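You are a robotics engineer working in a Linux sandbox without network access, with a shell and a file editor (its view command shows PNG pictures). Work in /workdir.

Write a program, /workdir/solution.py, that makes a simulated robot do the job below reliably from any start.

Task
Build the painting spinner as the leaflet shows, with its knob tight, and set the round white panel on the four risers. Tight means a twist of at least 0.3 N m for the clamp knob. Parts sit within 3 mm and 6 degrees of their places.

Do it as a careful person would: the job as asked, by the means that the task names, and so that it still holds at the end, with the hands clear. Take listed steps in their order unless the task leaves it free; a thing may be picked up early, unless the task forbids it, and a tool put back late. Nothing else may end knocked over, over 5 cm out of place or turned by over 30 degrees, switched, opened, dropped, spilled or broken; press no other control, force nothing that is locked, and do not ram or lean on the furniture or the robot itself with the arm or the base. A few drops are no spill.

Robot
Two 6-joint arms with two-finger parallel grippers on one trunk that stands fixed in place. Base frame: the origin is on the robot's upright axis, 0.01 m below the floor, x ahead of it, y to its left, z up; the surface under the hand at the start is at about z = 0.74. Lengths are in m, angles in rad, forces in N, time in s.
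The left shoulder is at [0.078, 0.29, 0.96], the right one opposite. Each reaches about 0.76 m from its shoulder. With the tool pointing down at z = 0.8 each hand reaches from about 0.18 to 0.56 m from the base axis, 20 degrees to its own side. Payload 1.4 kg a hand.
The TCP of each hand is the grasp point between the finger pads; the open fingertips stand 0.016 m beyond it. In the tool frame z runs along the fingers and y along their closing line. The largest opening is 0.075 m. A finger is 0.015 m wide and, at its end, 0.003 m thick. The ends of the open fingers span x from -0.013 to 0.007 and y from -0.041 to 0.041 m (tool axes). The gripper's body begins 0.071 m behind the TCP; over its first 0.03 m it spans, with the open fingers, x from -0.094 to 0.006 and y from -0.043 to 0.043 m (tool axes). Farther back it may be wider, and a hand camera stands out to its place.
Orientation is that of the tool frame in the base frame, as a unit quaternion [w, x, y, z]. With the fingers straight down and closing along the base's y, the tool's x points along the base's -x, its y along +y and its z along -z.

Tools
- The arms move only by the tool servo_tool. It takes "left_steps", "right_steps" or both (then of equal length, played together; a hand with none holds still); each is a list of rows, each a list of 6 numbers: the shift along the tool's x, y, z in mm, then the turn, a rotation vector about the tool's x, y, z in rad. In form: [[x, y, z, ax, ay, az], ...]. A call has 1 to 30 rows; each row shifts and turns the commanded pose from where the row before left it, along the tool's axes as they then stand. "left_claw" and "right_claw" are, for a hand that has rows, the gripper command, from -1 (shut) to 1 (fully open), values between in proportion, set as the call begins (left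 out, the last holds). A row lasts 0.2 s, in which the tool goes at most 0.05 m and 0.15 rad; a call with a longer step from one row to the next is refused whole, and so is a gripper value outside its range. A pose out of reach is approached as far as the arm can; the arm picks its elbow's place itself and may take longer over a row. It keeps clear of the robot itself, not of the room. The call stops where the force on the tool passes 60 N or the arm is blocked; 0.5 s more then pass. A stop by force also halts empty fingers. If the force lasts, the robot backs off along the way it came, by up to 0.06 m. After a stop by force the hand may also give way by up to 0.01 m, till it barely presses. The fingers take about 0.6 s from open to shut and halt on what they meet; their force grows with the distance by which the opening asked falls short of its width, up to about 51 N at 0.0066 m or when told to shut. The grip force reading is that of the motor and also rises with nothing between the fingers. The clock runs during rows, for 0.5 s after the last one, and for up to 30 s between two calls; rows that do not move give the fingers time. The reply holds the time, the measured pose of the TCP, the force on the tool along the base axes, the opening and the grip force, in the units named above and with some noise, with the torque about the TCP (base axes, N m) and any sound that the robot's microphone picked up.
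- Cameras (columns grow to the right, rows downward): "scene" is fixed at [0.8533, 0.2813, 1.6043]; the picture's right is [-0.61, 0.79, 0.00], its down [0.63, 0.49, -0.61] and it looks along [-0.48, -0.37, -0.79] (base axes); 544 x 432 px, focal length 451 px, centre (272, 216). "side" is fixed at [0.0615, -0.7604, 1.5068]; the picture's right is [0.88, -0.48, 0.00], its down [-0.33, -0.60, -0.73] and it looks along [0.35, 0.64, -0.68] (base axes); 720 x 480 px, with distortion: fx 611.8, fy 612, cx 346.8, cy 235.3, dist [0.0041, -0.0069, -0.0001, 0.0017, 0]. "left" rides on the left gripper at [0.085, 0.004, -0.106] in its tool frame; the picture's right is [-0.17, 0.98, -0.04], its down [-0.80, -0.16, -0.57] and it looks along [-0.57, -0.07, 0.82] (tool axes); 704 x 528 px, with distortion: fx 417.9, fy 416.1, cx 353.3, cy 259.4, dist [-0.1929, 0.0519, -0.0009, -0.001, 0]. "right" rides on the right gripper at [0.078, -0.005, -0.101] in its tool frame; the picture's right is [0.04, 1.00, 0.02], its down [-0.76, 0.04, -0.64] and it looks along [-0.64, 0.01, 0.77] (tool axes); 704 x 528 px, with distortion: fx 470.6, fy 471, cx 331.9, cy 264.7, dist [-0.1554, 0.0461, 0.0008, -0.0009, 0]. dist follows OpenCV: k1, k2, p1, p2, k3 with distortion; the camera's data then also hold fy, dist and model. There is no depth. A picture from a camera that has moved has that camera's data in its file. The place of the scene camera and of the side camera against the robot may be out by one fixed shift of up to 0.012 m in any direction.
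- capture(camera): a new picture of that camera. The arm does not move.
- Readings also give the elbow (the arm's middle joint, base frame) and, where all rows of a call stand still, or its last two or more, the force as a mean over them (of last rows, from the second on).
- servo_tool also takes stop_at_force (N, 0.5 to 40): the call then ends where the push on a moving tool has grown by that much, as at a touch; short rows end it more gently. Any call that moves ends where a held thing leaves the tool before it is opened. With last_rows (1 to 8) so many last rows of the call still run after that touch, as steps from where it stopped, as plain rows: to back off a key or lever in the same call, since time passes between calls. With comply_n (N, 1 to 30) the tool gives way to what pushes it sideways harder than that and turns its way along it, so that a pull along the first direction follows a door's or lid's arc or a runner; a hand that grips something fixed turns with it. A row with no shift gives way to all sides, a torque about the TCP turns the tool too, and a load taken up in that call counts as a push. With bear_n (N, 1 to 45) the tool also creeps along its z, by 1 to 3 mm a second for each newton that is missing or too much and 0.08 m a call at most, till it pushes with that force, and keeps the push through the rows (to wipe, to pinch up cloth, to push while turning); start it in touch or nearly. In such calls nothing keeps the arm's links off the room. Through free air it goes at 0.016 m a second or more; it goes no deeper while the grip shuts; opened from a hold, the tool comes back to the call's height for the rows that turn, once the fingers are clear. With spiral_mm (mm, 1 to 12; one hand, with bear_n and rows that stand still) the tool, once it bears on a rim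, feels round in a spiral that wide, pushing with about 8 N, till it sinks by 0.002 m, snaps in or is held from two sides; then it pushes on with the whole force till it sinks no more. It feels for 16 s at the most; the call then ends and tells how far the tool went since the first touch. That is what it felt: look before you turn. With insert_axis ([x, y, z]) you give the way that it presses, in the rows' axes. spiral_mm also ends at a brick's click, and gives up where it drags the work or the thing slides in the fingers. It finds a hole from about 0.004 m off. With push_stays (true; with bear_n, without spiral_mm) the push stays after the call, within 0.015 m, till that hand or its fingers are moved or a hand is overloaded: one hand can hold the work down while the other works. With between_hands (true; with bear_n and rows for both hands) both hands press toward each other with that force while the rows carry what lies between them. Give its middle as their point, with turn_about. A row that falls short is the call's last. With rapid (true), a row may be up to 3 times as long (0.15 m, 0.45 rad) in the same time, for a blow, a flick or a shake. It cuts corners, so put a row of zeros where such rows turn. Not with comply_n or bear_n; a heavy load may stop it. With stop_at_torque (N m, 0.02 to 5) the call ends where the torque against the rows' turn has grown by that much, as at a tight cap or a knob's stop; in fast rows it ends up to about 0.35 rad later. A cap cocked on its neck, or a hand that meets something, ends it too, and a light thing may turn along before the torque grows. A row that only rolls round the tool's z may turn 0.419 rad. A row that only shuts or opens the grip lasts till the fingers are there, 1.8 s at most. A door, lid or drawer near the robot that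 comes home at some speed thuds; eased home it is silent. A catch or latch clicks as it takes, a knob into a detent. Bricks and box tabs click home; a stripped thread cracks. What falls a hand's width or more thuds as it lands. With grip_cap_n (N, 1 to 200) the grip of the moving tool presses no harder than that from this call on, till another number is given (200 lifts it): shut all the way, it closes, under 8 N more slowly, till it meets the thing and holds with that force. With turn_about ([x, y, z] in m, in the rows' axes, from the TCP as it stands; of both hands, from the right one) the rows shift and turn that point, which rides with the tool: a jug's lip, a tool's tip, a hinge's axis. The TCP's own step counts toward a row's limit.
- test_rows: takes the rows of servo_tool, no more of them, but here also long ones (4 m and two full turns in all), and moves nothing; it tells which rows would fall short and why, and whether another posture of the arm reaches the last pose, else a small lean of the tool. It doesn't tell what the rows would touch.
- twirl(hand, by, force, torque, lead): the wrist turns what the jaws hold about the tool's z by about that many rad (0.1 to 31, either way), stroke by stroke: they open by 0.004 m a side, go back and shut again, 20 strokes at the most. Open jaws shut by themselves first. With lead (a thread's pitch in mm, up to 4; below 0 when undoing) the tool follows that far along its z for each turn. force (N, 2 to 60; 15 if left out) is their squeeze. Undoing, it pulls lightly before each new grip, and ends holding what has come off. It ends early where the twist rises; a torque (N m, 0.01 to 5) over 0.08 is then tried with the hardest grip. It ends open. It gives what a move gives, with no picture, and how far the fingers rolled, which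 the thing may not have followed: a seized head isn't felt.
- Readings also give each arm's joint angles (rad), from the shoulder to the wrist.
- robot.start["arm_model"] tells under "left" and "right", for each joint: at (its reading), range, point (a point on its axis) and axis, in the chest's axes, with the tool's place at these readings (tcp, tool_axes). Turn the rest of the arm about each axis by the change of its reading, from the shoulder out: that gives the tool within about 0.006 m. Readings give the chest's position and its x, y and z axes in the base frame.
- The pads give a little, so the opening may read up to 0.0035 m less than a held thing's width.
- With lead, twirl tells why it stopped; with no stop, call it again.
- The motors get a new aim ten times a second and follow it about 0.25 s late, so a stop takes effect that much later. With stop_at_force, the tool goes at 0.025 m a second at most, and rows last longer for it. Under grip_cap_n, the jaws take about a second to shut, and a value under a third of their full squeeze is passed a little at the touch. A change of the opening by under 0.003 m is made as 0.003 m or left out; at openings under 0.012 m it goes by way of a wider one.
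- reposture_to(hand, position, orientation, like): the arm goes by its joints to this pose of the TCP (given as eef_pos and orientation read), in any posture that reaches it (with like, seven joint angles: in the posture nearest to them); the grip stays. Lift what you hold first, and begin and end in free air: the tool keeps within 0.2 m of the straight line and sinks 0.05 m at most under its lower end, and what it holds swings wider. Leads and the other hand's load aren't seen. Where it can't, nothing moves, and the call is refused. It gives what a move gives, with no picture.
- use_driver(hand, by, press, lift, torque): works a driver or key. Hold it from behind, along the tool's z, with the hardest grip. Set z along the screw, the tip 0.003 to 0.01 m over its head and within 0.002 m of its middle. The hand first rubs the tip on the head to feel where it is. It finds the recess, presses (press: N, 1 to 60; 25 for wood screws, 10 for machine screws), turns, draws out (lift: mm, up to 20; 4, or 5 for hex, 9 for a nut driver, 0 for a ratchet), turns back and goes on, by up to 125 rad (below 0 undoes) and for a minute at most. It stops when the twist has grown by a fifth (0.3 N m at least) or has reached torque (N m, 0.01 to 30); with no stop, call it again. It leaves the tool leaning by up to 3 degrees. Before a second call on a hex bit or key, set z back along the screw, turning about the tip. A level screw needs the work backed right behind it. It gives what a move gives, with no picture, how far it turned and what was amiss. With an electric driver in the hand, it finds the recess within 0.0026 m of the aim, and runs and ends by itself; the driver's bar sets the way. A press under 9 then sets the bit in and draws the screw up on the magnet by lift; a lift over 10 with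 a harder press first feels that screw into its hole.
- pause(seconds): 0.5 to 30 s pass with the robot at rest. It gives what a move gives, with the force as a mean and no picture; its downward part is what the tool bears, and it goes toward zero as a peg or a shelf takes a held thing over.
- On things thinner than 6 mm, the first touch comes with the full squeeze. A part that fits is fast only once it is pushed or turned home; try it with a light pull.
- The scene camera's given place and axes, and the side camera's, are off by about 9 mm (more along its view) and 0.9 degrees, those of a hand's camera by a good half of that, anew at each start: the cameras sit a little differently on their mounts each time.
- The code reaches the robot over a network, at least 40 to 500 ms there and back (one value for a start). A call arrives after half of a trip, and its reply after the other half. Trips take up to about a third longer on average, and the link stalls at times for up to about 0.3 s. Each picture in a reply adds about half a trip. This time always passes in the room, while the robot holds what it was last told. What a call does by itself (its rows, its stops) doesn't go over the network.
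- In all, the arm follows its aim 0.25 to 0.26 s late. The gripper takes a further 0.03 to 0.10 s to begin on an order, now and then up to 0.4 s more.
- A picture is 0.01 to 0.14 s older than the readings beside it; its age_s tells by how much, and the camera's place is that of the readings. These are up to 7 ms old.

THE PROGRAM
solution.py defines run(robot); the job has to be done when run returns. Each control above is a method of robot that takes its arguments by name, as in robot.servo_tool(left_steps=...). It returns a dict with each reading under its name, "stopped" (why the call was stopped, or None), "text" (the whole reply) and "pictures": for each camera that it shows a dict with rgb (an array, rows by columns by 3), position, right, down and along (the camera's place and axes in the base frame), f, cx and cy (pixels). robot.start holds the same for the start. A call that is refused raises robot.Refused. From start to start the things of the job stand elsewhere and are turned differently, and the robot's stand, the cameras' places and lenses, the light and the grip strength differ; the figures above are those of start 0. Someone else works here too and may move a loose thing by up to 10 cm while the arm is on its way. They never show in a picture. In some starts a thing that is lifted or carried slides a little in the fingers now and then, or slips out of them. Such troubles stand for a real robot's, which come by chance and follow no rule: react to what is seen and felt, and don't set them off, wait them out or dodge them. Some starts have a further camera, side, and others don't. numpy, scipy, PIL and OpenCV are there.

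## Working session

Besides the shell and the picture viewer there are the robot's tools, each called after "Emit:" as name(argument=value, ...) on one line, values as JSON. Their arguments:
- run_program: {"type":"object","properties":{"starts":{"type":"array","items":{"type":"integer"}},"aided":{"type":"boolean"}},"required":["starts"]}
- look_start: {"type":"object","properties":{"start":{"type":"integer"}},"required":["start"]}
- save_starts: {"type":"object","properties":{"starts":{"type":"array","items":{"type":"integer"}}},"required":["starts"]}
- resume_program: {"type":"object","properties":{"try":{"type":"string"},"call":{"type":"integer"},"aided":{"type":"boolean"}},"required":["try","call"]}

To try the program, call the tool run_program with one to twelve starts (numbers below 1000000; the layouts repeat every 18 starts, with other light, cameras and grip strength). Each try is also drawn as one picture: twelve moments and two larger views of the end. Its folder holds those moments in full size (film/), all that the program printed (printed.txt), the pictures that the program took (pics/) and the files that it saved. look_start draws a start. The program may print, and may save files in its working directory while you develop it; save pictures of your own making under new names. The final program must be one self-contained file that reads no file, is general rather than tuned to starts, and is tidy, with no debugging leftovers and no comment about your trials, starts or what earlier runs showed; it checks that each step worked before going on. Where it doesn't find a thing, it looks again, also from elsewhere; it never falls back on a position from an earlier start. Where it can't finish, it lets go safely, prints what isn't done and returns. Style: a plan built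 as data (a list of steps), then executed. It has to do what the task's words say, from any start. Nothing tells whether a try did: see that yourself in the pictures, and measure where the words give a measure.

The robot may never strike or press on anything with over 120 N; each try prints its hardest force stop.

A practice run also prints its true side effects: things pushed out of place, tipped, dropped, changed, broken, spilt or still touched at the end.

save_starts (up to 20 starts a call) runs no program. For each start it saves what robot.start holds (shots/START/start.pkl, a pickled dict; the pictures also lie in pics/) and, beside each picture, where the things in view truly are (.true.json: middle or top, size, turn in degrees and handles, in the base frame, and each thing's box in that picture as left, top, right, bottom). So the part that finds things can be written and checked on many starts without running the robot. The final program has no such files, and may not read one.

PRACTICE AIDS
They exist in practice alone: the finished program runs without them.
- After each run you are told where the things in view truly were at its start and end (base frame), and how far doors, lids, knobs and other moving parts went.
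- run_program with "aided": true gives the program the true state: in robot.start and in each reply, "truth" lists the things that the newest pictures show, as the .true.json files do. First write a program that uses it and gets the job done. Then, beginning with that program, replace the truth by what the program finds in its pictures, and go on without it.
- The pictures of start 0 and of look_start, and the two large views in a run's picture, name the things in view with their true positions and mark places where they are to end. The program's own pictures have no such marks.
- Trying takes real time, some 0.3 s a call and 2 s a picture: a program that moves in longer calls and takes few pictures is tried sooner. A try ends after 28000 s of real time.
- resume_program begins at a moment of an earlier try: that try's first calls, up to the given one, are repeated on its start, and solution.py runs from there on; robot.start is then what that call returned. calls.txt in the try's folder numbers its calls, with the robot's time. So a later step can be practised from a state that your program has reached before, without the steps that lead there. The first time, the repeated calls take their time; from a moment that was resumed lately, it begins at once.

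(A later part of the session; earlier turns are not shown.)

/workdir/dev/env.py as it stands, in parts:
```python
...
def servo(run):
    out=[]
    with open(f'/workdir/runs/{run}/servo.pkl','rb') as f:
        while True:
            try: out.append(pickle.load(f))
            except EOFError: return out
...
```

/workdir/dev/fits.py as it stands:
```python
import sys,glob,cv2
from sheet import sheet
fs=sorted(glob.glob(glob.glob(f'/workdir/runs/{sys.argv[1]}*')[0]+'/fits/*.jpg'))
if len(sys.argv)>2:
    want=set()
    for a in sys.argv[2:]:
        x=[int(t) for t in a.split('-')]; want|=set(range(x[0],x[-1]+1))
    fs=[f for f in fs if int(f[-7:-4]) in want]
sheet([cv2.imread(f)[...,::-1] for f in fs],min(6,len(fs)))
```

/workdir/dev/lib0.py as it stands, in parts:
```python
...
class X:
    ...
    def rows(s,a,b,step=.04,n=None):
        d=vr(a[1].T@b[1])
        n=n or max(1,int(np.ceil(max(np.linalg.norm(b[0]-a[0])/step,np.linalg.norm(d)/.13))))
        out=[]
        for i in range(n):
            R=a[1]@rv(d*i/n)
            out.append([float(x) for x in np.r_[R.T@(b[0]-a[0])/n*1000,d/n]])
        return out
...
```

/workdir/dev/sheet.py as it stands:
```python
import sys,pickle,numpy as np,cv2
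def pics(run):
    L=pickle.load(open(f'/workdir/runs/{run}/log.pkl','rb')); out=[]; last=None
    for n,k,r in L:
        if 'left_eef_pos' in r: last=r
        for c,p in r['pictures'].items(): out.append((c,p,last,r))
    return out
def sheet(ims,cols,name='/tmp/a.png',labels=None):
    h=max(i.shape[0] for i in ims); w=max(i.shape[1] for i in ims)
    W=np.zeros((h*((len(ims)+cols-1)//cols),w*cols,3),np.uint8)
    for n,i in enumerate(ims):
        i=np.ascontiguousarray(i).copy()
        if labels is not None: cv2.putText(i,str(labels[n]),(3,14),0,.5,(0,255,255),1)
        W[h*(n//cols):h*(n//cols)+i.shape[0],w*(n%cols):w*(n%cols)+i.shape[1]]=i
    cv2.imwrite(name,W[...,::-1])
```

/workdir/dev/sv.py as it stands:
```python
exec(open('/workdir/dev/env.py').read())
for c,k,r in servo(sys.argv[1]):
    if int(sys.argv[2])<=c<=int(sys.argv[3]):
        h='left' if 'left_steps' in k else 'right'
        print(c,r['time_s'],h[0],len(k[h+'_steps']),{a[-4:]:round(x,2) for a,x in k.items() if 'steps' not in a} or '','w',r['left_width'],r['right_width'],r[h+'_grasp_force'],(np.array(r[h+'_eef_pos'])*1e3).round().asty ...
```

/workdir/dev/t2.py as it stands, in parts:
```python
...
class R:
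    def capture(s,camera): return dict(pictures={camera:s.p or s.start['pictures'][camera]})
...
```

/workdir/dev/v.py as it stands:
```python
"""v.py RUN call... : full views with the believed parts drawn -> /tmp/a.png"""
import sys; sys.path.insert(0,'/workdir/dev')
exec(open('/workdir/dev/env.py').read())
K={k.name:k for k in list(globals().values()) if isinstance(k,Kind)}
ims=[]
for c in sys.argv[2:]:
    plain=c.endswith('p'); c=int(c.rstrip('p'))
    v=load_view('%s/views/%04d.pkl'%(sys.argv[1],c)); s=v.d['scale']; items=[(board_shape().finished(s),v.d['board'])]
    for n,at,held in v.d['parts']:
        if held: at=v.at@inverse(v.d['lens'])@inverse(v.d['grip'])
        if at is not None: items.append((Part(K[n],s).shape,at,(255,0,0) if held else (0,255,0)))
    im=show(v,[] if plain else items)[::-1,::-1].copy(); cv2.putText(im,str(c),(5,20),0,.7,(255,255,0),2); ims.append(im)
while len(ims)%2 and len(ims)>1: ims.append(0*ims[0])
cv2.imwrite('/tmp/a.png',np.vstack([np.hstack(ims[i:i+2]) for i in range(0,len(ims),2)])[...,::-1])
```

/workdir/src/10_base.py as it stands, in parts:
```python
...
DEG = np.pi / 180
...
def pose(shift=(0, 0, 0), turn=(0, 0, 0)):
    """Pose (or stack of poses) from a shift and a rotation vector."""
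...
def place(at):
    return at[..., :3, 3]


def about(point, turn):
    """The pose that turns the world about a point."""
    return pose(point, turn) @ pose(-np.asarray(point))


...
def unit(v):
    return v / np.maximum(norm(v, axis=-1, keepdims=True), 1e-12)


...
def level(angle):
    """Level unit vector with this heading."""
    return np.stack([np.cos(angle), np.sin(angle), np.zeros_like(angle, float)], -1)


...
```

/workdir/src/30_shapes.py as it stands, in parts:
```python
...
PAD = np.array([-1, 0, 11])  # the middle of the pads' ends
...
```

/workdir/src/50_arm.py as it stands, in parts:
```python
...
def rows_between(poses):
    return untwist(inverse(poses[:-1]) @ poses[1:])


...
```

```bash
cd /workdir; for s in 108 109 112 113 114 117; do echo == $s; grep -a "  turn" runs/026_start$s/trace.txt | tail -1 | cut -c1-40; grep -a "TROUBLE\|ODD" runs/026_start$s/trace.txt | cut -c1-230;  grep -a "confirm panel\|take panel\|panel panel\|seated panel" runs/026_start$s/trace.txt | sed 's/  */ /g' | cut -c1-150; done
```

```text
== 108
487 t988   turn 1594.00 0.64 0.00 [ 0.94
86 t184 ODD [('stopped', 'stopped in row 1 (left hand): the held thing left the tool; the commanded pose is now the measured one'), ('stopped in row 1 (left hand)', 'the held thing left the tool; the commanded pose is now the meas
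86 t184 TROUBLE put the ball bearing on the collar the left arm stopped short: stopped in row 1 (left hand): the held thing left the tool; the commanded pose is now the measured one ['fit_part', 'insert', 'hover', 'travel', 'swing
141 t284 TROUBLE put the drip shield on the bearing the drip shield is not where it was ['fit_part', 'take', 'reach_for', 'approach', 'refresh', 'refresh']
645 t1316 fit#77 confirm panel sc 0.80 n578 [ 512.3 -422.5 814. ] tilt 0.1 [2.19 1.42 0.02] [0.8]
645 t1316 take panel 1.00 3.00 ro(502 -423 813 y-10 t0)
648 t1325 fit#78 confirm panel sc 0.67 n71 [ 510.7 -421.7 814.1] tilt 0.2 [-1.61 0.86 0.05] [0.]
660 t1350 fit#79 panel panel sc 0.53 n323 [ 470.4 -161.2 920.7] tilt 1.5 [ 0.13 -1.6 -0.75 -0.31 -0.37 0. ] ['ro(461 -160 920 y22 t1)' 'hu(465 -158 84
677 t1374 fit#80 seated panel sc 0.63 n248 [ 472.6 -158.3 893. ] tilt 0.3 [-0.32 -0.5 -0.41 -0.31 0.03 -0. ] ['pa(464 -159 893 y21 t0)']
== 109
434 t786   turn 1680.00 0.56 0.00 [ 1.25
598 t1092 TROUBLE lay the panel on the risers the panel has moved ['lay_panel', 'take_panel']
616 t1132 TROUBLE lay the panel on the risers the panel has moved ['lay_panel', 'take_panel']
634 t1173 TROUBLE lay the panel on the risers the panel has moved ['lay_panel', 'take_panel']
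595 t1085 fit#67 confirm panel sc 0.71 n576 [ 399.2 -392.1 800.1] tilt 0.1 [0.8 0.11 0.07] [0.71]
595 t1085 take panel 2.37 10.50 ro(405 -394 795 y-130 t0)
598 t1092 fit#68 confirm panel sc 0.69 n120 [ 409.5 -389.4 800.1] tilt 0.1 [10.3 2.67 -0.01] [0.64]
613 t1125 fit#69 confirm panel sc 0.71 n573 [ 399.2 -392.1 800.1] tilt 0.1 [-10.33 -2.62 0.04] [0.71]
613 t1125 take panel 2.34 10.50 ro(405 -394 795 y-130 t0)
616 t1132 fit#70 confirm panel sc 0.65 n119 [ 410.3 -389.4 800.2] tilt 0.2 [11.16 2.63 0.05] [0.53]
631 t1166 fit#71 confirm panel sc 0.69 n568 [ 398.9 -392. 800.2] tilt 0.2 [-11.39 -2.61 0.03] [0.69]
631 t1166 take panel 2.44 10.50 ro(405 -394 795 y-130 t0)
634 t1173 fit#72 confirm panel sc 0.74 n121 [ 409.7 -389.5 800.2] tilt 0.2 [10.78 2.52 -0.02] [0.63]
649 t1206 fit#73 confirm panel sc 0.69 n572 [ 399.1 -392. 800.2] tilt 0.2 [-10.64 -2.5 0.03] [0.69]
649 t1206 take panel 2.39 10.50 ro(405 -394 795 y-130 t0)
652 t1213 fit#74 confirm panel sc 0.67 n119 [ 405.7 -388.8 800.2] tilt 0.2 [ 6.61 3.22 -0. ] [0.67]
663 t1236 fit#75 panel panel sc 0.59 n315 [398.3 -87.1 919.3] tilt 9.5 [-2.14 -1.64 -0.5 -0.05 -0.53 0. ] ['ro(406 -89 915 y-87 t9)' 'hu(405 -86 825 y
679 t1256 fit#76 seated panel sc 0.60 n293 [397.7 -83.1 878.3] tilt 0.2 [ 0.22 0.65 -0.33 0.13 -0.17 0. ] ['pa(405 -85 874 y-86 t0)']
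== 112
613 t1178   turn 2031.34 0.64 0.02 [ 0.4
90 t188 TROUBLE put the ball bearing on the collar the ball bearing is not where it was ['fit_part', 'take', 'reach_for', 'approach', 'refresh', 'refresh']
783 t1492 TROUBLE lay the panel on the risers the panel has moved ['lay_panel', 'take_panel']
780 t1483 fit#75 confirm panel sc 0.71 n575 [ 538.1 -356.9 800. ] tilt 0.1 [0.03 0.02 0.06] [0.71]
780 t1483 take panel 0.60 3.00 ro(543 -363 795 y-65 t0)
783 t1492 fit#76 confirm panel sc 0.75 n57 [ 549.2 -352.7 800. ] tilt 0.1 [11.06 4.2 0. ] [0.63]
797 t1525 fit#77 confirm panel sc 0.71 n578 [ 537.9 -357. 800.1] tilt 0.2 [-11.34 -4.26 0.07] [0.71]
797 t1525 take panel 0.74 1.50 ro(543 -363 795 y-65 t0)
800 t1534 fit#78 confirm panel sc 0.44 n55 [ 534.1 -352.2 800.1] tilt 0.2 [-3.71 4.83 0.03] [0.04]
814 t1559 fit#79 panel panel sc 0.62 n349 [519.8 -78.3 908.9] tilt 0.4 [ 1.21 -1.27 -0.07 0.57 -0.47 -0. ] ['ro(528 -84 905 y-33 t1)' 'hu(525 -84 826 
831 t1581 fit#80 seated panel sc 0.65 n251 [516.4 -77.7 882. ] tilt 0.2 [-0.67 0.7 -0.27 -0.19 0.04 -0. ] ['pa(524 -83 878 y-32 t0)']
== 113
641 t1107   turn 2684.56 0.55 0.00 [-0.1
278 t446 TROUBLE lay the other arm across it, notch down the spinner arm doesn't sit in its place ['fit_part', 'check_seated']
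642 t1109 ODD [('right hand out of reach, approached as far as the arm can', "row 1 (row 1: the arm can't take that pose from this posture; short by 0.0 m and 0.07 rad)")]
642 t1109 TROUBLE screw the clamp knob tight the right arm stopped short: out of reach ['screw_on_knob', 'open', 'send']
833 t1425 fit#74 confirm panel sc 0.65 n600 [ 577.9 -343.2 802.3] tilt 0.1 [0.15 0.15 0.03] [0.65]
833 t1425 take panel 0.98 4.50 ro(581 -343 800 y48 t0)
836 t1433 fit#75 confirm panel sc 0.34 n105 [ 574.4 -342.9 802.3] tilt 0.1 [-3.48 0.29 0.02] [0.14]
847 t1452 fit#76 panel panel sc 0.71 n358 [540.8 -49.1 904.6] tilt 0.5 [ 1.34 -1.37 -2.2 0.07 -0.31 -0. ] ['ro(543 -47 903 y87 t1)' 'hu(546 -46 829 y-
864 t1472 fit#77 seated panel sc 0.65 n250 [544.4 -47.7 879.9] tilt 0.1 [ 0.29 -0.31 -0.55 -0.09 -0.11 0. ] ['pa(546 -47 879 y86 t0)']
== 114
460 t917   turn 2027.61 0.58 0.01 [-0.65
609 t1207 fit#68 confirm panel sc 0.70 n603 [ 412.3 -449.1 803.2] tilt 0.1 [-1.8 -2.23 0.06] [0.7]
609 t1207 take panel 1.83 9.00 ro(415 -448 798 y-66 t0)
612 t1214 fit#69 confirm panel sc 0.70 n112 [ 419.1 -443.9 803.3] tilt 0.2 [6.8 5.2 0.01] [0.71]
623 t1236 fit#70 panel panel sc 0.63 n319 [ 458.4 -159.1 923.7] tilt 9.5 [ 0.67 -0.87 -0.94 0.75 -0.38 0. ] ['ro(461 -157 919 y-23 t9)' 'hu(457 -153 8
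638 t1257 fit#71 seated panel sc 0.63 n301 [ 453.6 -153. 881.1] tilt 0.0 [-0.72 1.14 -0.16 0.01 -0.03 -0. ] ['pa(456 -151 877 y-23 t0)']
== 117
480 t876   turn 1685.57 0.55 0.00 [ 0.41
663 t1212 fit#77 confirm panel sc 0.72 n587 [ 534.8 -456.1 814.4] tilt 0.0 [0.21 0.42 0.02] [0.72]
663 t1212 take panel 0.60 3.00 ro(536 -454 810 y-43 t0)
666 t1220 fit#78 confirm panel sc 0.43 n53 [ 536.1 -454.7 814.4] tilt 0.0 [1.29 1.43 0.01] [0.26]
677 t1242 fit#79 panel panel sc 0.56 n328 [ 507.4 -169.3 924.2] tilt 2.9 [ 1.83 0.13 -1.28 0.09 -0.51 0. ] ['ro(505 -167 921 y-11 t2)' 'hu(505 -165 84
692 t1262 fit#80 seated panel sc 0.59 n246 [ 506.8 -167.1 896.9] tilt 0.4 [ 0.28 -0.4 -0.66 -0.34 -0.17 0. ] ['pa(505 -165 894 y-11 t0)']
```

```bash
cd /workdir/dev && python v.py 026_start109 598 && cp /tmp/a.png /tmp/b.png && python fits.py 026_start109 67-74; cd ..; W=200 dev/tr 026_start108 74 175 "tie\| foot \| turn \| rotor \|sink\|spot";
```

```text
74 fit#18 seated spacer collar sc .63 n199 [472.5 -158.7 785.8] tilt .4 [-.04 .12 .01 -.07 -.4 0.] ['co(464 -158 785 y140 t0)']
74 CHECKPOINT put the spacer collar on the spindle wall 256 cpu 47
74 take ball bearing left 2.92 lean 39.99 40.00
79 fit#19 confirm ball bearing sc .62 n228 [584.3 120.7 762.1] tilt .0 [.32 2.05 -.04] [.62]
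83 gripped 34.50 35.90 [-.62 .13 .7 0 0. -0.]
85 fit#20 held ball bearing sc .04 n151 [584.6 121.6 783.2] tilt 4.7 [-.07 .63 .27 .09 -4.85 -.07]
86 ODD [('stopped', 'stopped in row 1 (left hand): the held thing left the tool; the commanded pose is now the measured one'), ('stopped in row 1 (left hand)', 'the held thing left the tool; the comma
86 TROUBLE put the ball bearing on the collar the left arm stopped short: stopped in row 1 (left hand): the held thing left the tool; the commanded pose is now the measured one ['fit_part', 'insert', 
86 CHECKPOINT trouble wall 277 cpu 48
104 fit#21 found ball bearing sc .67 n684 [584.2 118.1 762.5] tilt .0
104 take ball bearing left 3.58 lean 40.00 40.00
107 fit#22 confirm ball bearing sc .59 n228 [586.2 119.8 762.6] tilt .0 [1.99 1.64 .01] [.59]
111 gripped 34.50 35.90 [-.9 .77 .17 0. 0 0.]
113 fit#23 held ball bearing sc .63 n174 [583.6 119.7 782.8] tilt .7 [1.08 -.12 -.33 -.11 .34 .09]
118 fit#24 held ball bearing sc .65 n228 [471.2 -156.8 865.5] tilt .5 [.62 .06 -.94 -.02 -.34 .02]
123 hover [.03 .4 49.4] 46.29 be(464 -157 848 y-142 t0) fo(464 -158 796 y-85 t0)
135 fit#25 seated ball bearing sc .62 n391 [473.6 -157.3 799.] tilt .2 [.23 -.05 .06 .19 .11 0.] ['be(464 -158 798 y-141 t0)']
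135 CHECKPOINT put the ball bearing on the collar wall 383 cpu 54
135 take drip shield left 3.02 lean 40.01 40.00
141 fit#26 confirm drip shield sc .06 n181 [403.1 280.2 746.2] tilt .0 [-6.25 7.11 0.] [.07]
141 TROUBLE put the drip shield on the bearing the drip shield is not where it was ['fit_part', 'take', 'reach_for', 'approach', 'refresh', 'refresh']
141 CHECKPOINT trouble wall 397 cpu 56
157 fit#27 found drip shield sc .66 n540 [367.5 318.4 746.1] tilt .0
157 take drip shield left 3.42 lean 40.01 40.00
160 fit#28 confirm drip shield sc .61 n182 [368.1 318.4 746.1] tilt .0 [.59 -.04 -.02] [.61]
164 gripped 51.60 52.90 [-.84 .75 .6 0. 0 -0.]
166 fit#29 held drip shield sc .69 n130 [370.7 319.3 769.3] tilt .4 [-1.58 -.01 1.69 .01 .43 -.01]
172 fit#30 held drip shield sc .66 n201 [474.1 -158.2 868.2] tilt .7 [-.74 .09 1.02 -.1 -.04 .08]
```

View /tmp/a.png

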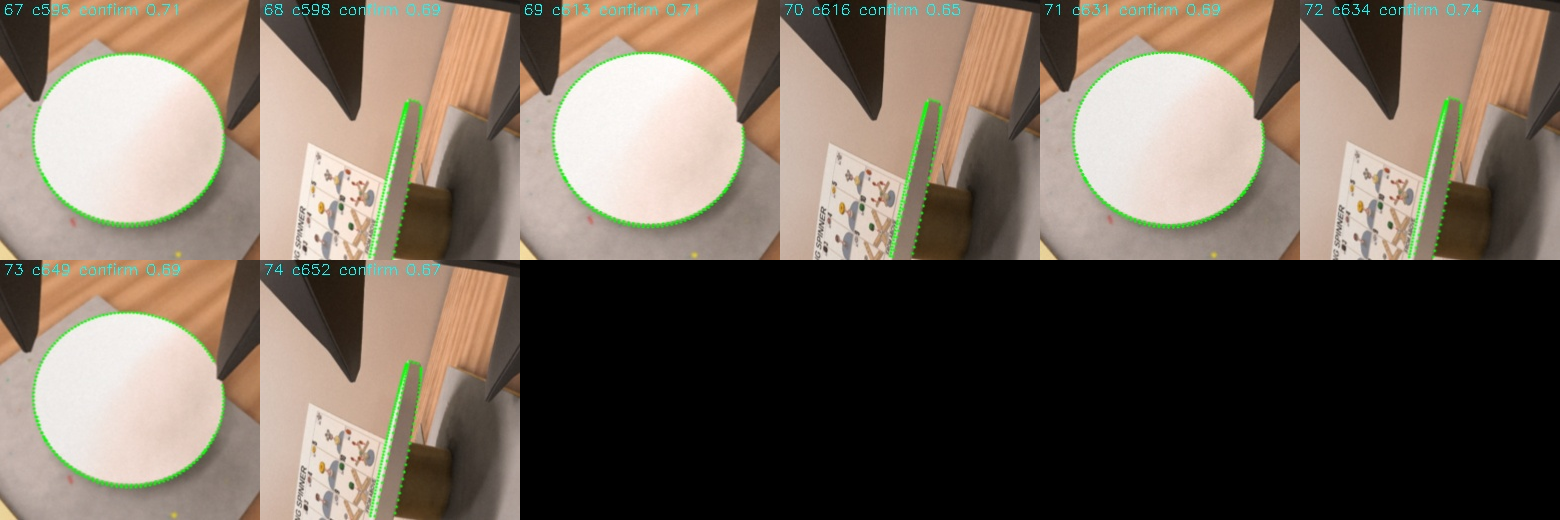

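```bash
cd /workdir; grep -a "  turn\|brace\|hover.*kn(\|take clamp" runs/026_start113/trace.txt | sed 's/  */ /g; s/\[[^]]*\] \[[^]]*\]//' | awk 'NR<14 || NR%5==0' | cut -c1-120; W=200 dev/tr 026_start113 640 700 "tie\| foot \| rotor \|sink\|spot"; cd dev; python sv.py 026_start113 639 648 | cut -c1-200
```

```text
345 t554 take clamp knob left 7.85 lean 0.01 0.00
363 t588 take clamp knob right 6.62 lean 32.00 32.00
388 t635 hover [-0.32 -0.01 11.09] kn(546 -47 868 y-178 t1) hu(546 -46 829 y69 t0)
391 t638 brace 9 11 159.77 -30.00 70.00
396 t649 turn 50.00 0.05 0.01  kn(546 -46 866 y133 t1) hu(546 -46 829 y65 t1)
397 t651 turn 80.00 0.08 0.01  kn(546 -46 866 y103 t1) hu(546 -46 829 y65 t1)
403 t662 turn 130.00 0.05 0.00  kn(546 -47 866 y54 t1) hu(546 -46 829 y65 t1)
404 t664 turn 160.00 0.04 0.00  kn(546 -47 866 y24 t1) hu(546 -47 829 y64 t1)
409 t675 turn 210.00 0.06 0.00  kn(546 -46 866 y-24 t1) hu(546 -46 829 y65 t0)
410 t677 turn 240.00 0.02 0.00  kn(546 -47 866 y-54 t1) hu(546 -46 829 y65 t1)
415 t688 turn 290.00 0.03 0.00  kn(546 -47 865 y-88 t0) hu(546 -47 829 y65 t0)
416 t690 turn 320.00 0.03 0.00  kn(546 -47 865 y-118 t0) hu(546 -47 829 y64 t0)
421 t700 turn 370.00 0.02 0.01  kn(546 -46 865 y-147 t0) hu(546 -46 829 y81 t0)
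427 t713 turn 450.00 0.03 0.00  kn(546 -47 865 y152 t1) hu(546 -47 829 y64 t1)
440 t740 turn 640.00 0.08 0.00  kn(546 -47 865 y11 t1) hu(546 -47 830 y64 t1)
457 t777 turn 850.00 0.04 0.01  kn(546 -47 864 y-140 t1) hu(546 -47 830 y64 t1)
470 t804 turn 1040.00 0.05 0.00  kn(546 -47 863 y33 t1) hu(546 -46 829 y64 t1)
486 t832 turn 1170.00 0.09 0.01  kn(546 -47 863 y-80 t1) hu(546 -47 829 y64 t1)
495 t848 turn 1275.00 0.06 0.01  kn(546 -47 863 y-168 t1) hu(546 -47 829 y64 t1)
504 t864 turn 1360.00 0.06 0.02  kn(546 -47 863 y125 t0) hu(545 -47 829 y64 t0)
517 t888 turn 1465.00 0.03 0.00  kn(546 -46 862 y57 t0) hu(546 -46 829 y65 t0)
526 t904 turn 1570.00 0.03 0.00  kn(546 -47 862 y-27 t1) hu(546 -46 829 y78 t1)
535 t920 turn 1675.00 0.07 0.00  kn(546 -47 862 y-106 t1) hu(546 -47 829 y64 t1)
544 t936 turn 1760.00 0.06 0.03  kn(545 -47 862 y-177 t0) hu(545 -46 829 y64 t0)
557 t960 turn 1865.00 0.05 0.01  kn(546 -47 861 y113 t1) hu(546 -46 829 y77 t1)
566 t976 turn 1970.00 0.02 0.01  kn(546 -47 861 y32 t1) hu(546 -47 829 y64 t1)
575 t992 turn 2075.00 0.04 0.02  kn(546 -47 861 y-46 t1) hu(546 -47 829 y64 t1)
584 t1007 turn 2160.00 0.02 0.00  kn(547 -47 861 y-110 t1) hu(546 -46 829 y65 t1)
597 t1032 turn 2265.00 0.07 0.00  kn(547 -47 860 y170 t1) hu(546 -46 829 y65 t1)
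606 t1048 turn 2370.00 0.03 0.01  kn(546 -47 860 y84 t0) hu(546 -47 829 y64 t0)
615 t1064 turn 2475.00 0.04 0.00  kn(546 -47 860 y-5 t1) hu(546 -47 829 y64 t1)
624 t1080 turn 2560.00 0.06 0.00  kn(547 -47 860 y-61 t1) hu(546 -47 829 y64 t1)
637 t1103 turn 2649.04 0.00 0.00  kn(546 -46 860 y-87 t0) hu(546 -46 829 y82 t0)
658 t1141 brace 10 11 157.33 -30.00 70.00
640 turn 2676.15 .36 .00 [-.2 -1.13 -1.04 -.21 .38 -2.88] [.6 -.2 6.] kn(546 -47 859 y-112 t0) hu(546 -47 829 y60 t0)
641 turn 2684.56 .55 .00 [-.12 -1.14 -1.03 -.04 .18 -3.66] [-1.4 -2.7 4.3] kn(546 -46 860 y-120 t0) hu(546 -47 829 y58 t0)
642 ODD [('right hand out of reach, approached as far as the arm can', "row 1 (row 1: the arm can't take that pose from this posture; short by .0 m and .07 rad)")]
642 HALT time_s: 1108.6left_eef_pos: [.4425, .0243, .8489]left_orientation: [.496, .419, .698, -.301]left_ft_force: [-.1, .3, .4]left_mean force: [.28, .11, .25]left_moment: [.01, -.02, .01]left_width
642 TROUBLE screw the clamp knob tight the right arm stopped short: out of reach ['screw_on_knob', 'open', 'send']
642 CHECKPOINT trouble wall 2615 cpu 113
658 brace 10 11 157.33 -30.00 70.00
674 fit#57 seated clamp knob sc .73 n300 [543.7 -47. 861.8] tilt .4 [.18 -.02 .48 -.19 .37 0.] ['kn(546 -46 860 y-111 t0)']
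674 CHECKPOINT screw the clamp knob tight wall 2675 cpu 121
674 take riser right .99 lean 23.99 24.00
678 fit#58 confirm riser sc .69 n99 [446.9 -192.9 772.7] tilt .0 [-.19 .67 -.03] [.69]
683 gripped 23.20 24.21 [-.71 -.81 -.05 0. .01 -0.]
685 fit#59 held riser sc .58 n55 [448.7 -192.5 795.9] tilt .6 [-1.6 -.05 .64 -.69 .24 .31]
691 fit#60 held riser sc .58 n78 [506.6 -139.8 896.1] tilt .2 [-.64 .02 .97 .26 -.13 -.12]
696 hover [.63 .04 13.48] 10.24 ri(506 -135 875 y117 t0) fo(546 -46 784 y-83 t0)
639 1104.9 r 2  w 0.0 0.0285 59.6 [544 -48 869] [1.1, 0.8, 4.5]
640 1105.9 r 2  w 0.0 0.0285 60.3 [543 -48 869] [0.6, -0.2, 6.0]
641 1106.9 r 2  w 0.0 0.0285 60.0 [542 -47 869] [-1.4, -2.7, 4.3]
642 1108.6 r 3 {'claw': 0.09} w 0.0 0.0403 0.0 [542 -47 869] [-0.3, 0.1, -0.3]
643 1110.0 r 3 {'claw': 0.47} w 0.0 0.0555 0.0 [542 -47 869] [-0.5, -0.5, -0.5]
644 1111.4 l 3 {'claw': -0.6} w 0.0148 0.0555 0.1 [442  24 849] [0.5, 0.0, 0.1]
645 1113.7 r 8  w 0.0148 0.0555 0.1 [543 -50 940] [0.0, -0.6, -0.2]
646 1117.5 r 16  w 0.0148 0.0555 0.0 [ 306 -344  988] [1.0, 0.5, 0.7]
647 1119.8 l 8  w 0.0148 0.0555 0.0 [442  24 923] [-0.5, -0.2, -0.9]
648 1124.2 l 19  w 0.0148 0.0555 0.1 [308 343 989] [1.1, -0.8, 0.5]
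```

```bash
cd /workdir/dev; cat sv.py; python - <<'EOF'
import pickle, numpy as np
from scipy.spatial.transform import Rotation as R
from env import *
S=servo('026_start113')
print(type(S), len(S))
prev=None
for e in S:
    if 639<=e[0]<=643:
        r=e[2] if isinstance(e[2],dict) else e[-1]
        print(e[0], r.get('right_joint angles'), r.get('right_moment'))
EOF
cd ..; W=200 dev/tr 026_start113 250 325 "tie\| foot \| turn \| rotor \|gripped\|spot"
```

```text
exec(open('/workdir/dev/env.py').read())
for c,k,r in servo(sys.argv[1]):
    if int(sys.argv[2])<=c<=int(sys.argv[3]):
        h='left' if 'left_steps' in k else 'right'
        print(c,r['time_s'],h[0],len(k[h+'_steps']),{a[-4:]:round(x,2) for a,x in k.items() if 'steps' not in a} or '','w',r['left_width'],r['right_width'],r[h+'_grasp_force'],(np.array(r[h+'_eef_pos'])*1e3).round().astype(int),r[h+'_ft_force'])
<class 'list'> 729
639 [0.45, 0.801, 0.0, 1.199, 0.597, 1.398, -0.29] [-0.06, -0.01, 0.01]
640 [0.468, 0.785, 0.0, 1.23, 0.565, 1.487, -0.166] [0.04, -0.09, 0.36]
641 [0.485, 0.785, 0.0, 1.232, 0.564, 1.567, -0.042] [0.11, -0.13, 0.54]
642 [0.485, 0.784, 0.0, 1.23, 0.562, 1.56, -0.061] [-0.06, 0.0, 0.01]
643 [0.485, 0.784, 0.0, 1.23, 0.562, 1.56, -0.059] [0.01, -0.01, -0.02]
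250 wiggled [.81 .01 12.25] [-1.1 0. 6.3] ar(546 -47 856 y159 t179) fo(545 -46 784 y-83 t0)
253 fit#39 held spinner arm sc .60 n527 [543.8 -47.8 877.5] tilt 179.5 [-.65 -.36 1.15 -.66 -.19 .36]
259 hover [1.22 -.13 20.5] 15.83 ar(546 -48 864 y160 t180) fo(545 -46 784 y-83 t0)
260 sink 16.80 0 [-.8 1.09 16.] [.9 -.3 .4]
261 sink 13.30 0 [-.69 .82 12.87] [1.2 -1.1 -.5]
262 sink 9.80 0 [.32 .85 9.84] [.2 -.1 -.5]
263 sink 6.30 0 [.22 .48 6.73] [-.2 0. -.3]
264 sink .07 0 [1.13 .51 3.69] [-3. 1.3 7.8]
265 sink -3.12 4.80 [.93 .42 3.07] [-2.9 1.5 9.2]
265 blocked [.93 .42 3.07] ar(546 -47 849 y160 t180) fo(545 -46 784 y-83 t0)
266 wiggled [.44 -.17 2.62] [-1.3 .4 8.] ar(546 -47 849 y160 t179) fo(545 -46 784 y-83 t0)
271 fit#40 seated spinner arm sc .47 n659 [543.1 -45.6 849.5] tilt 178.8 [0 .5 5.4 -.99 -.59 -.25] ['ar(546 -46 847 y159 t171)']
278 fit#41 seated spinner arm sc .59 n1022 [543. -47.1 848.9] tilt 172.0 [-.15 -.15 4.82 -7.78 1.62 .05] ['ar(546 -46 847 y159 t171)']
278 TROUBLE lay the other arm across it, notch down the spinner arm doesn't sit in its place ['fit_part', 'check_seated']
278 CHECKPOINT trouble wall 709 cpu 75
286 take spinner arm left 2.79 lean 26.36 24.00
290 fit#42 confirm spinner arm sc .67 n344 [542.5 -48.1 848.9] tilt 171.5 [-.51 -.92 .03] [.67]
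297 fit#43 held spinner arm sc .61 n186 [542.4 -46.8 868.5] tilt 171.4 [-.15 .2 -1.12 .05 .28 -.34]
302 fit#44 held spinner arm sc .49 n522 [541.5 -46.5 883.6] tilt 178.5 [1.42 .58 -2.72 1.03 .17 -.51]
306 hover [-.03 -.19 20.86] 15.83 ar(547 -45 862 y159 t180) fo(545 -46 784 y-83 t0)
307 sink 17.06 0 [.07 .33 17.04] [.5 -.7 -1.2]
308 sink 13.56 0 [.07 -.04 14.43] [-.2 -.3 3.7]
309 sink 10.06 0 [-.32 .09 10.94] [-.5 -.5 -.7]
310 sink 6.56 0 [-.12 -.07 7.05] [-1.2 1.8 .5]
311 sink 3.06 0 [.18 .53 6.01] [-1.2 .4 6.9]
312 sink -2.45 4.24 [.08 .35 4.17] [-4.4 2.7 7.1]
312 blocked [.08 .35 4.17] ar(547 -46 849 y159 t179) fo(545 -46 784 y-83 t0)
313 wiggled [.3 .76 2.75] [-1.6 1.4 8.4] ar(546 -47 849 y158 t177) fo(545 -46 784 y-83 t0)
318 fit#45 seated spinner arm sc .64 n639 [542.8 -46.4 844.] tilt 179.9 [-.31 .13 -.1 -.07 -.11 0.] ['ar(546 -46 842 y159 t180)']
318 CHECKPOINT lay the other arm across it, notch down wall 837 cpu 84
318 take washer left 3.87 lean 39.99 40.00
323 fit#46 confirm washer sc .40 n100 [477.9 210.6 759.8] tilt .0 [1.95 1.32 -.01] [.31]
```

```bash
cd /workdir; cat build.py; sed -n '/^def checkpoint/,$p' dev/harness.py 2>/dev/null || ls dev; ls runs/026_start113/states
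```

```text
"""build.py            -> clean solution.py
   build.py dev [script] [state.pkl] -> with the harness"""
import glob,sys,re,base64,zlib,os
os.chdir('/workdir')
src=''.join(open(f).read() for f in sorted(glob.glob('src/*.py')))
if len(sys.argv)==1:
    src=''.join(l for l in src.splitlines(True) if not l.rstrip().endswith('# dev'))
else:
    src+=open('dev/harness.py').read()+'STATE=None\n'
    for a in sys.argv[2:]:
        if a.endswith('.pkl'): src+='STATE=%r\n_D.calls=%s\n'%(base64.b64encode(zlib.compress(open(a,'rb').read())).decode(),os.path.basename(a)[:-4])
        else: src+=open(a).read()
compile(src,'solution.py','exec'); open('solution.py','w').write(src); print(len(src.splitlines()),'lines',len(src),'chars')
def checkpoint(b,tag=''):
    _os.makedirs('states',exist_ok=True)
    for a in b.arms: a.hands={}
    b.tag=tag
    with open('states/%d.pkl'%_D.calls,'wb') as f: _Pk(f,2).dump(b)
    trace('CHECKPOINT',tag,'wall %.0f cpu %.0f'%(_tm.time()-_D.w0,_tm.process_time()))
def restore(robot,blob):
    import io,base64,zlib
    u=_pk.Unpickler(io.BytesIO(zlib.decompress(base64.b64decode(blob)))); u.persistent_load=lambda k:robot if k=='robot' else None if k=='none' else globals()[k]
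    b=u.load()
    for a in b.arms:
        if 'left_eef_pos' in robot.start: old=a.read; a.note(robot.start); trace('restored',gap(old,a.read))
    b.put_board(b.board,b.scale)
    for a in b.arms: a.body=body_shape(50).finished()
    for p in b.parts: p.shape=Part(p.kind,b.scale).shape
    return b
class _Robot:
    def __init__(s,r): s.r=r; s.start=r.start; s.Refused=r.Refused; _D.last=r.start
    def __getattr__(s,n):
        def call(**k):
            r=getattr(s.r,n)(**k); _D.calls+=1; _D.t=r.get('time_s',_D.t)
            if 'truth' in r:
                _D.last=r
                for t in r['truth']: _D.truth[t['name'],tuple(np.round(t['centre'],2))]=t
            if n=='servo_tool':
                with open('servo.pkl','ab') as f: _pk.dump((_D.calls,k,{a:r[a] for a in r if a not in('text','truth','pictures')}),f)
            if n=='capture': _D.pic=r['pictures'][k['camera']]
            odd=[(a,r[a]) for a in r if not a.startswith(('left_','right_','chest','left joints','right joints')) and a not in('text','time_s','truth','pictures') and r[a]]
            if odd: trace('ODD',odd)
            extra=[l for l in r.get('text','').split('\n') if l.split(':')[0] not in r and n!='capture' and l.strip()]
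            if extra: trace('TEXT',extra)
            return r
        return call
def resume(robot):
    b=restore(robot,STATE); n=getattr(b,'done',0)
    if getattr(b,'tag','')=='trouble': b.recover()
    for step in PLAN[n:STOP]:
        if not carry_out(b,*step): print('Not done',step[0]); break
        b.done=n=n+1; checkpoint(b,step[0])
    b.finish()
STOP=None
120.pkl
152.pkl
193.pkl
224.pkl
278.pkl
318.pkl
345.pkl
55.pkl
642.pkl
674.pkl
704.pkl
737.pkl
781.pkl
824.pkl
864.pkl
88.pkl
```

```bash
cd /workdir; (cd dev; python sv.py 026_start113 264 266; python sv.py 025_start12 419 421; python sv.py 026_start113 312 313)| cut -c1-200; cat > dev/x_wig.py <<'EOF'

def run(robot):
    s=robot.start
    side='left' if s['left_grasp_force']>20 else 'right'
    def rot(r): return Rotation.from_quat(np.roll(r[side+'_orientation'],-1)).as_matrix()
    R=rot(s)
    def go(pts):
        pts=np.array(pts,float); d=np.diff(np.vstack([np.zeros(3),pts]),axis=0)
        r=robot.servo_tool(**{side+'_steps':np.hstack([d@R,0*d]).tolist()}); return r
    def show(tag,r):
        c=robot.capture(camera=side)
        print(tag,(np.array(r[side+'_eef_pos'])*1e3).round(1),r[side+'_ft_force'],[(t['name'][8:],(np.array(t['centre'])*1e3).round(1).tolist(),{k:v for k,v in t.items() if 'turn' in k or 'yaw' in k}) for t in c['truth'] if t['name'] in('spinner arm','spinner hub')])
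    show('start',s)
    ph=np.linspace(0,4*np.pi,17)[1:]
    for relief,rad in ((7,3.5),(7,6),(9,4),(4,7)):
        r=go([[0,0,relief/2],[0,0,relief]]); show(' eased',r)
        r=go(np.vstack([rad*np.sqrt(ph/ph[-1])[:,None]*level(ph),np.zeros(3)])); show(' wig %s %s'%(relief,rad),r)
        r=go([[0,0,-relief/2],[0,0,-relief]]); show('pressed',r)
EOF
python build.py dev dev/x_wig.py
```

```text
264 422.2 l 2  w 0.0217 0.0749 59.5 [479 -29 864] [-3.0, 1.3, 7.8]
265 423.3 l 2  w 0.0217 0.0749 60.3 [479 -30 864] [-2.9, 1.5, 9.2]
266 427.3 l 17  w 0.0217 0.0749 60.3 [478 -30 863] [-1.3, 0.4, 8.0]
419 668.9 l 2  w 0.0222 0.0749 58.8 [551 -24 866] [-5.1, 3.9, 3.4]
420 669.9 l 2  w 0.0222 0.0749 59.1 [550 -24 865] [-0.2, 3.8, 8.7]
421 671.1 l 3  w 0.0222 0.0749 59.3 [550 -24 866] [0.3, 0.7, 2.3]
312 503.8 l 2  w 0.0217 0.0749 59.9 [477 -28 863] [-4.4, 2.7, 7.1]
313 507.8 l 17  w 0.0217 0.0749 59.8 [477 -28 862] [-1.6, 1.4, 8.4]
2461 lines 125010 chars
```

Emit:
resume_program(try="026_start113", call=265, aided=true)

```text
start 113: the program ran to its end; ended at 450 s after 25 calls; force stops 0; side effects: spinner arm2 is still touched; picture: runs/027_start113/film.png
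truly, at the start (base frame, m): spacer collar middle [0.431, 0.258, 0.75], turned -60.0 degrees; ball bearing middle [0.38, 0.211, 0.749], turned 68.0 degrees; drip shield middle [0.544, 0.27, 0.748], turned -97.0 degrees; spinner hub middle [0.494, 0.374, 0.757], turned 86.0 degrees; wide washer middle [0.479, 0.209, 0.757], turned 104.0 degrees; spinner arm middle [0.498, 0.065, 0.75], turned -174.0 degrees; spinner arm middle [0.496, 0.138, 0.75], turned -164.0 degrees; panel riser middle [0.45, -0.193, 0.77], turned -160.0 degrees; panel riser middle [0.5, -0.187, 0.77], turned 103.0 degrees; panel riser middle [0.551, -0.181, 0.77], turned 129.0 degrees; panel riser middle [0.602, -0.175, 0.77], turned -155.0 degrees; round painting panel middle [0.581, -0.343, 0.8], turned 48.0 degrees; clamp knob middle [0.345, 0.314, 0.751], turned 49.0 degrees; spinner foot middle [0.545, -0.046, 0.784], turned -83.0 degrees
truly, at the end (base frame, m): spacer collar middle [0.546, -0.046, 0.773], turned -27.0 degrees; ball bearing middle [0.546, -0.046, 0.786], turned 56.0 degrees; drip shield middle [0.545, -0.046, 0.796], turned -177.0 degrees; spinner hub middle [0.546, -0.046, 0.829], turned 70.0 degrees; wide washer middle [0.479, 0.209, 0.757], turned 104.0 degrees; spinner arm middle [0.546, -0.046, 0.842], turned -110.0 degrees; spinner arm middle [0.546, -0.047, 0.849], turned 160.0 degrees; panel riser middle [0.45, -0.193, 0.77], turned -160.0 degrees; panel riser middle [0.5, -0.187, 0.77], turned 103.0 degrees; panel riser middle [0.551, -0.181, 0.77], turned 129.0 degrees; panel riser middle [0.602, -0.175, 0.77], turned -155.0 degrees; round painting panel middle [0.581, -0.343, 0.8], turned 48.0 degrees; clamp knob middle [0.345, 0.314, 0.751], turned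 49.0 degrees; spinner foot middle [0.545, -0.046, 0.784], turned -83.0 degrees; spinner work board middle [0.536, -0.047, 0.761], turned -83.0 degrees; spinner leaflet middle [0.828, 0.01, 0.864], turned -82.0 degrees
start [478.5 -29.6 863.6] [-2.9, 1.5, 8.0] [('hub', [546.0, -47.0, 829.0], {'yaw': 70.0}), ('arm', [546.0, -46.0, 842.0], {'yaw': -110.0}), ('arm', [546.0, -47.0, 849.0], {'yaw': 160.0})]
 eased [477.6 -28.5 865.3] [-2.6, 1.0, 1.1] [('hub', [546.0, -46.0, 829.0], {'yaw': 70.0}), ('arm', [545.0, -46.0, 842.0], {'yaw': -110.0}), ('arm', [545.0, -46.0, 849.0], {'yaw': 160.0})]
 wig 7 3.5 [478.5 -29.5 865.5] [0.9, -0.9, 3.5] [('hub', [546.0, -46.0, 829.0], {'yaw': 70.0}), ('arm', [546.0, -46.0, 842.0], {'yaw': -110.0}), ('arm', [546.0, -47.0, 849.0], {'yaw': 160.0})]
pressed [478.1 -29.8 863. ] [-2.3, 0.1, 9.6] [('hub', [546.0, -47.0, 829.0], {'yaw': 70.0}), ('arm', [546.0, -46.0, 842.0], {'yaw': -110.0}), ('arm', [546.0, -47.0, 849.0], {'yaw': 160.0})]
 eased [476.9 -28.7 865.2] [-2.0, 1.0, -0.7] [('hub', [545.0, -46.0, 829.0], {'yaw': 70.0}), ('arm', [545.0, -45.0, 842.0], {'yaw': -110.0}), ('arm', [544.0, -46.0, 849.0], {'yaw': 160.0})]
 wig 7 6 [478.2 -30.  864.7] [1.6, -1.2, 3.4] [('hub', [546.0, -46.0, 829.0], {'yaw': 69.0}), ('arm', [546.0, -46.0, 842.0], {'yaw': -111.0}), ('arm', [546.0, -47.0, 849.0], {'yaw': 160.0})]
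pressed [477.8 -30.3 862.8] [-2.6, 0.5, 9.9] [('hub', [546.0, -46.0, 829.0], {'yaw': 70.0}), ('arm', [546.0, -46.0, 842.0], {'yaw': -110.0}), ('arm', [546.0, -47.0, 849.0], {'yaw': 160.0})]
 eased [476.6 -29.2 865.5] [-1.7, 1.1, -1.4] [('hub', [545.0, -46.0, 829.0], {'yaw': 70.0}), ('arm', [545.0, -45.0, 842.0], {'yaw': -111.0}), ('arm', [545.0, -46.0, 850.0], {'yaw': 160.0})]
 wig 9 4 [477.6 -29.7 865.4] [2.5, -2.2, 0.3] [('hub', [545.0, -46.0, 829.0], {'yaw': 70.0}), ('arm', [545.0, -46.0, 842.0], {'yaw': -110.0}), ('arm', [545.0, -47.0, 849.0], {'yaw': 160.0})]
pressed [478.1 -29.8 862.8] [-1.6, 0.6, 8.7] [('hub', [546.0, -47.0, 829.0], {'yaw': 70.0}), ('arm', [546.0, -46.0, 842.0], {'yaw': -110.0}), ('arm', [546.0, -47.0, 849.0], {'yaw': 160.0})]
 eased [478.  -29.9 863.6] [-2.9, 1.0, 2.4] [('hub', [546.0, -46.0, 829.0], {'yaw': 70.0}), ('arm', [546.0, -46.0, 842.0], {'yaw': -110.0}), ('arm', [546.0, -47.0, 849.0], {'yaw': 160.0})]
 wig 4 7 [478.3 -30.  863.7] [1.1, -0.8, 5.2] [('hub', [546.0, -46.0, 829.0], {'yaw': 70.0}), ('arm', [546.0, -46.0, 842.0], {'yaw': -110.0}), ('arm', [546.0, -47.0, 849.0], {'yaw': 160.0})]
pressed [478.3 -30.1 862.5] [-1.2, 0.5, 9.6] [('hub', [546.0, -46.0, 829.0], {'yaw': 70.0}), ('arm', [546.0, -46.0, 842.0], {'yaw': -110.0}), ('arm', [546.0, -47.0, 849.0], {'yaw': 160.0})]
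```

```bash
cd /workdir; cat > dev/x_wig.py <<'EOF'

def run(robot):
    s=robot.start
    side='left' if s['left_grasp_force']>20 else 'right'
    def at(r): return pose(np.array(r[side+'_eef_pos'])*1e3,Rotation.from_quat(np.roll(r[side+'_orientation'],-1)).as_rotvec())
    T=at(s); cur=[T]
    def go(ps):
        ps=np.array(ps); rows=rows_between(np.concatenate([cur[0][None],ps])); cur[0]=ps[-1]
        return robot.servo_tool(**{side+'_steps':rows.tolist()})
    def show(tag,r):
        c=robot.capture(camera=side)
        print(tag,(np.array(r[side+'_eef_pos'])*1e3).round(1),r[side+'_ft_force'],r[side+'_moment'],[(t['name'][8:],(np.array(t['centre'])*1e3).round().astype(int).tolist()) for t in c['truth'] if t['name'] in('spinner arm',)])
    show('start',s)
    y=unit(T[:3,1]*[1,1,0]); x=np.cross(y,Z); mid=place(T@pose(PAD))
    MODE='roll'
    if MODE=='roll':
        for a in (4,-4,7,-7):
            r=go([about(mid,k*a*DEG*x)@T for k in (.3,.7,1)]); show('roll %d'%a,r)
            r=go([about(mid,k*a*DEG*x)@T for k in (.7,.3,0)]); show(' back',r)
    else:
        for sg in (1,1,-1,-1,-1):
            r=go([pose(sg*a*y+b*Z)@T for a,b in ((3,0),(5,0),(5,5),(4,11),(0,12),(-4,12),(-4,12),(-4,8),(-4,4),(-4,0),(0,0))]); show('ratchet %d'%sg,r)
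EOF
python build.py dev dev/x_wig.py
```

```text
2465 lines 125171 chars
```

Emit:
resume_program(try="026_start113", call=265, aided=true)

```text
start 113: the program ran to its end; ended at 435 s after 17 calls; force stops 0; side effects: spinner arm2 is still touched; picture: runs/028_start113/film.png
truly, at the start (base frame, m): spacer collar middle [0.431, 0.258, 0.75], turned -60.0 degrees; ball bearing middle [0.38, 0.211, 0.749], turned 68.0 degrees; drip shield middle [0.544, 0.27, 0.748], turned -97.0 degrees; spinner hub middle [0.494, 0.374, 0.757], turned 86.0 degrees; wide washer middle [0.479, 0.209, 0.757], turned 104.0 degrees; spinner arm middle [0.498, 0.065, 0.75], turned -174.0 degrees; spinner arm middle [0.496, 0.138, 0.75], turned -164.0 degrees; panel riser middle [0.45, -0.193, 0.77], turned -160.0 degrees; panel riser middle [0.5, -0.187, 0.77], turned 103.0 degrees; panel riser middle [0.551, -0.181, 0.77], turned 129.0 degrees; panel riser middle [0.602, -0.175, 0.77], turned -155.0 degrees; round painting panel middle [0.581, -0.343, 0.8], turned 48.0 degrees; clamp knob middle [0.345, 0.314, 0.751], turned 49.0 degrees; spinner foot middle [0.545, -0.046, 0.784], turned -83.0 degrees
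truly, at the end (base frame, m): spacer collar middle [0.546, -0.046, 0.773], turned -27.0 degrees; ball bearing middle [0.546, -0.046, 0.786], turned 56.0 degrees; drip shield middle [0.545, -0.046, 0.796], turned -177.0 degrees; spinner hub middle [0.546, -0.046, 0.829], turned 70.0 degrees; wide washer middle [0.479, 0.209, 0.757], turned 104.0 degrees; spinner arm middle [0.546, -0.047, 0.842], turned -110.0 degrees; spinner arm middle [0.546, -0.047, 0.849], turned 160.0 degrees; panel riser middle [0.45, -0.193, 0.77], turned -160.0 degrees; panel riser middle [0.5, -0.187, 0.77], turned 103.0 degrees; panel riser middle [0.551, -0.181, 0.77], turned 129.0 degrees; panel riser middle [0.602, -0.175, 0.77], turned -155.0 degrees; round painting panel middle [0.581, -0.343, 0.8], turned 48.0 degrees; clamp knob middle [0.345, 0.314, 0.751], turned 49.0 degrees; spinner foot middle [0.545, -0.046, 0.784], turned -83.0 degrees; spinner work board middle [0.536, -0.047, 0.761], turned -83.0 degrees; spinner leaflet middle [0.828, 0.01, 0.864], turned -82.0 degrees
start [478.5 -29.6 863.6] [-2.9, 1.5, 8.0] [-0.27, -0.4, 0.03] [('arm', [546, -46, 842]), ('arm', [546, -47, 849])]
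roll 4 [478.2 -30.2 864. ] [-3.4, 0.1, 10.8] [-0.32, -0.42, 0.05] [('arm', [546, -46, 842]), ('arm', [546, -47, 850])]
 back [478.5 -29.4 862.5] [-2.0, 0.2, 8.9] [-0.2, -0.37, 0.03] [('arm', [546, -46, 842]), ('arm', [546, -47, 849])]
roll -4 [479.2 -28.1 862.4] [-1.5, 0.4, 8.0] [-0.08, -0.46, 0.01] [('arm', [547, -46, 842]), ('arm', [546, -46, 850])]
 back [478.1 -29.6 862.1] [-2.9, 2.8, 4.8] [-0.14, -0.28, 0.05] [('arm', [546, -46, 842]), ('arm', [546, -47, 849])]
roll 7 [478.1 -30.4 864.1] [-2.8, 0.7, 9.0] [-0.27, -0.36, 0.02] [('arm', [546, -46, 842]), ('arm', [546, -47, 850])]
 back [478.9 -29.  862.4] [-0.7, 1.1, 7.2] [-0.21, -0.41, 0.08] [('arm', [546, -46, 842]), ('arm', [547, -47, 849])]
roll -7 [479.5 -27.7 861.9] [-1.8, 1.1, 8.3] [-0.06, -0.44, 0.08] [('arm', [546, -47, 842]), ('arm', [547, -46, 850])]
 back [478.5 -29.5 861.5] [-3.4, 2.1, 4.6] [-0.06, -0.29, 0.03] [('arm', [546, -47, 842]), ('arm', [546, -47, 849])]
```

```bash
cd /workdir; sed -i "s/MODE='roll'$/MODE='r'/" dev/x_wig.py; python build.py dev dev/x_wig.py
```

```text
2465 lines 125168 chars
```

Emit:
resume_program(try="026_start113", call=265, aided=true)

```text
start 113: the program ran to its end; ended at 438 s after 11 calls; force stops 0; side effects: spinner arm2 is still touched; picture: runs/029_start113/film.png
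truly, at the start (base frame, m): spacer collar middle [0.431, 0.258, 0.75], turned -60.0 degrees; ball bearing middle [0.38, 0.211, 0.749], turned 68.0 degrees; drip shield middle [0.544, 0.27, 0.748], turned -97.0 degrees; spinner hub middle [0.494, 0.374, 0.757], turned 86.0 degrees; wide washer middle [0.479, 0.209, 0.757], turned 104.0 degrees; spinner arm middle [0.498, 0.065, 0.75], turned -174.0 degrees; spinner arm middle [0.496, 0.138, 0.75], turned -164.0 degrees; panel riser middle [0.45, -0.193, 0.77], turned -160.0 degrees; panel riser middle [0.5, -0.187, 0.77], turned 103.0 degrees; panel riser middle [0.551, -0.181, 0.77], turned 129.0 degrees; panel riser middle [0.602, -0.175, 0.77], turned -155.0 degrees; round painting panel middle [0.581, -0.343, 0.8], turned 48.0 degrees; clamp knob middle [0.345, 0.314, 0.751], turned 49.0 degrees; spinner foot middle [0.545, -0.046, 0.784], turned -83.0 degrees
truly, at the end (base frame, m): spacer collar middle [0.546, -0.046, 0.773], turned -27.0 degrees; ball bearing middle [0.546, -0.046, 0.786], turned 56.0 degrees; drip shield middle [0.545, -0.046, 0.796], turned -177.0 degrees; spinner hub middle [0.546, -0.046, 0.829], turned 70.0 degrees; wide washer middle [0.479, 0.209, 0.757], turned 104.0 degrees; spinner arm middle [0.545, -0.046, 0.842], turned -110.0 degrees; spinner arm middle [0.545, -0.045, 0.843], turned 160.0 degrees; panel riser middle [0.45, -0.193, 0.77], turned -160.0 degrees; panel riser middle [0.5, -0.187, 0.77], turned 103.0 degrees; panel riser middle [0.551, -0.181, 0.77], turned 129.0 degrees; panel riser middle [0.602, -0.175, 0.77], turned -155.0 degrees; round painting panel middle [0.581, -0.343, 0.8], turned 48.0 degrees; clamp knob middle [0.345, 0.314, 0.751], turned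 49.0 degrees; spinner foot middle [0.545, -0.046, 0.784], turned -83.0 degrees; spinner work board middle [0.536, -0.047, 0.761], turned -83.0 degrees; spinner leaflet middle [0.828, 0.01, 0.864], turned -82.0 degrees
start [478.5 -29.6 863.6] [-2.9, 1.5, 8.0] [-0.27, -0.4, 0.03] [('arm', [546, -46, 842]), ('arm', [546, -47, 849])]
ratchet 1 [478.2 -30.  862.9] [-2.7, 0.1, 10.0] [-0.27, -0.41, 0.05] [('arm', [546, -47, 842]), ('arm', [546, -48, 849])]
ratchet 1 [476.7 -28.8 858.7] [-0.6, -0.1, 0.0] [0.01, 0.03, 0.0] [('arm', [545, -47, 842]), ('arm', [544, -46, 844])]
ratchet -1 [478.  -29.1 862.3] [-5.1, 2.6, 6.4] [-0.05, -0.31, -0.02] [('arm', [546, -47, 842]), ('arm', [547, -46, 849])]
ratchet -1 [477.9 -29.3 862.4] [-3.2, 3.1, 4.0] [-0.06, -0.29, 0.01] [('arm', [546, -46, 842]), ('arm', [547, -46, 849])]
ratchet -1 [476.4 -29.3 857.7] [-1.4, 1.0, -0.2] [0.01, -0.02, -0.01] [('arm', [545, -46, 842]), ('arm', [545, -45, 843])]
```

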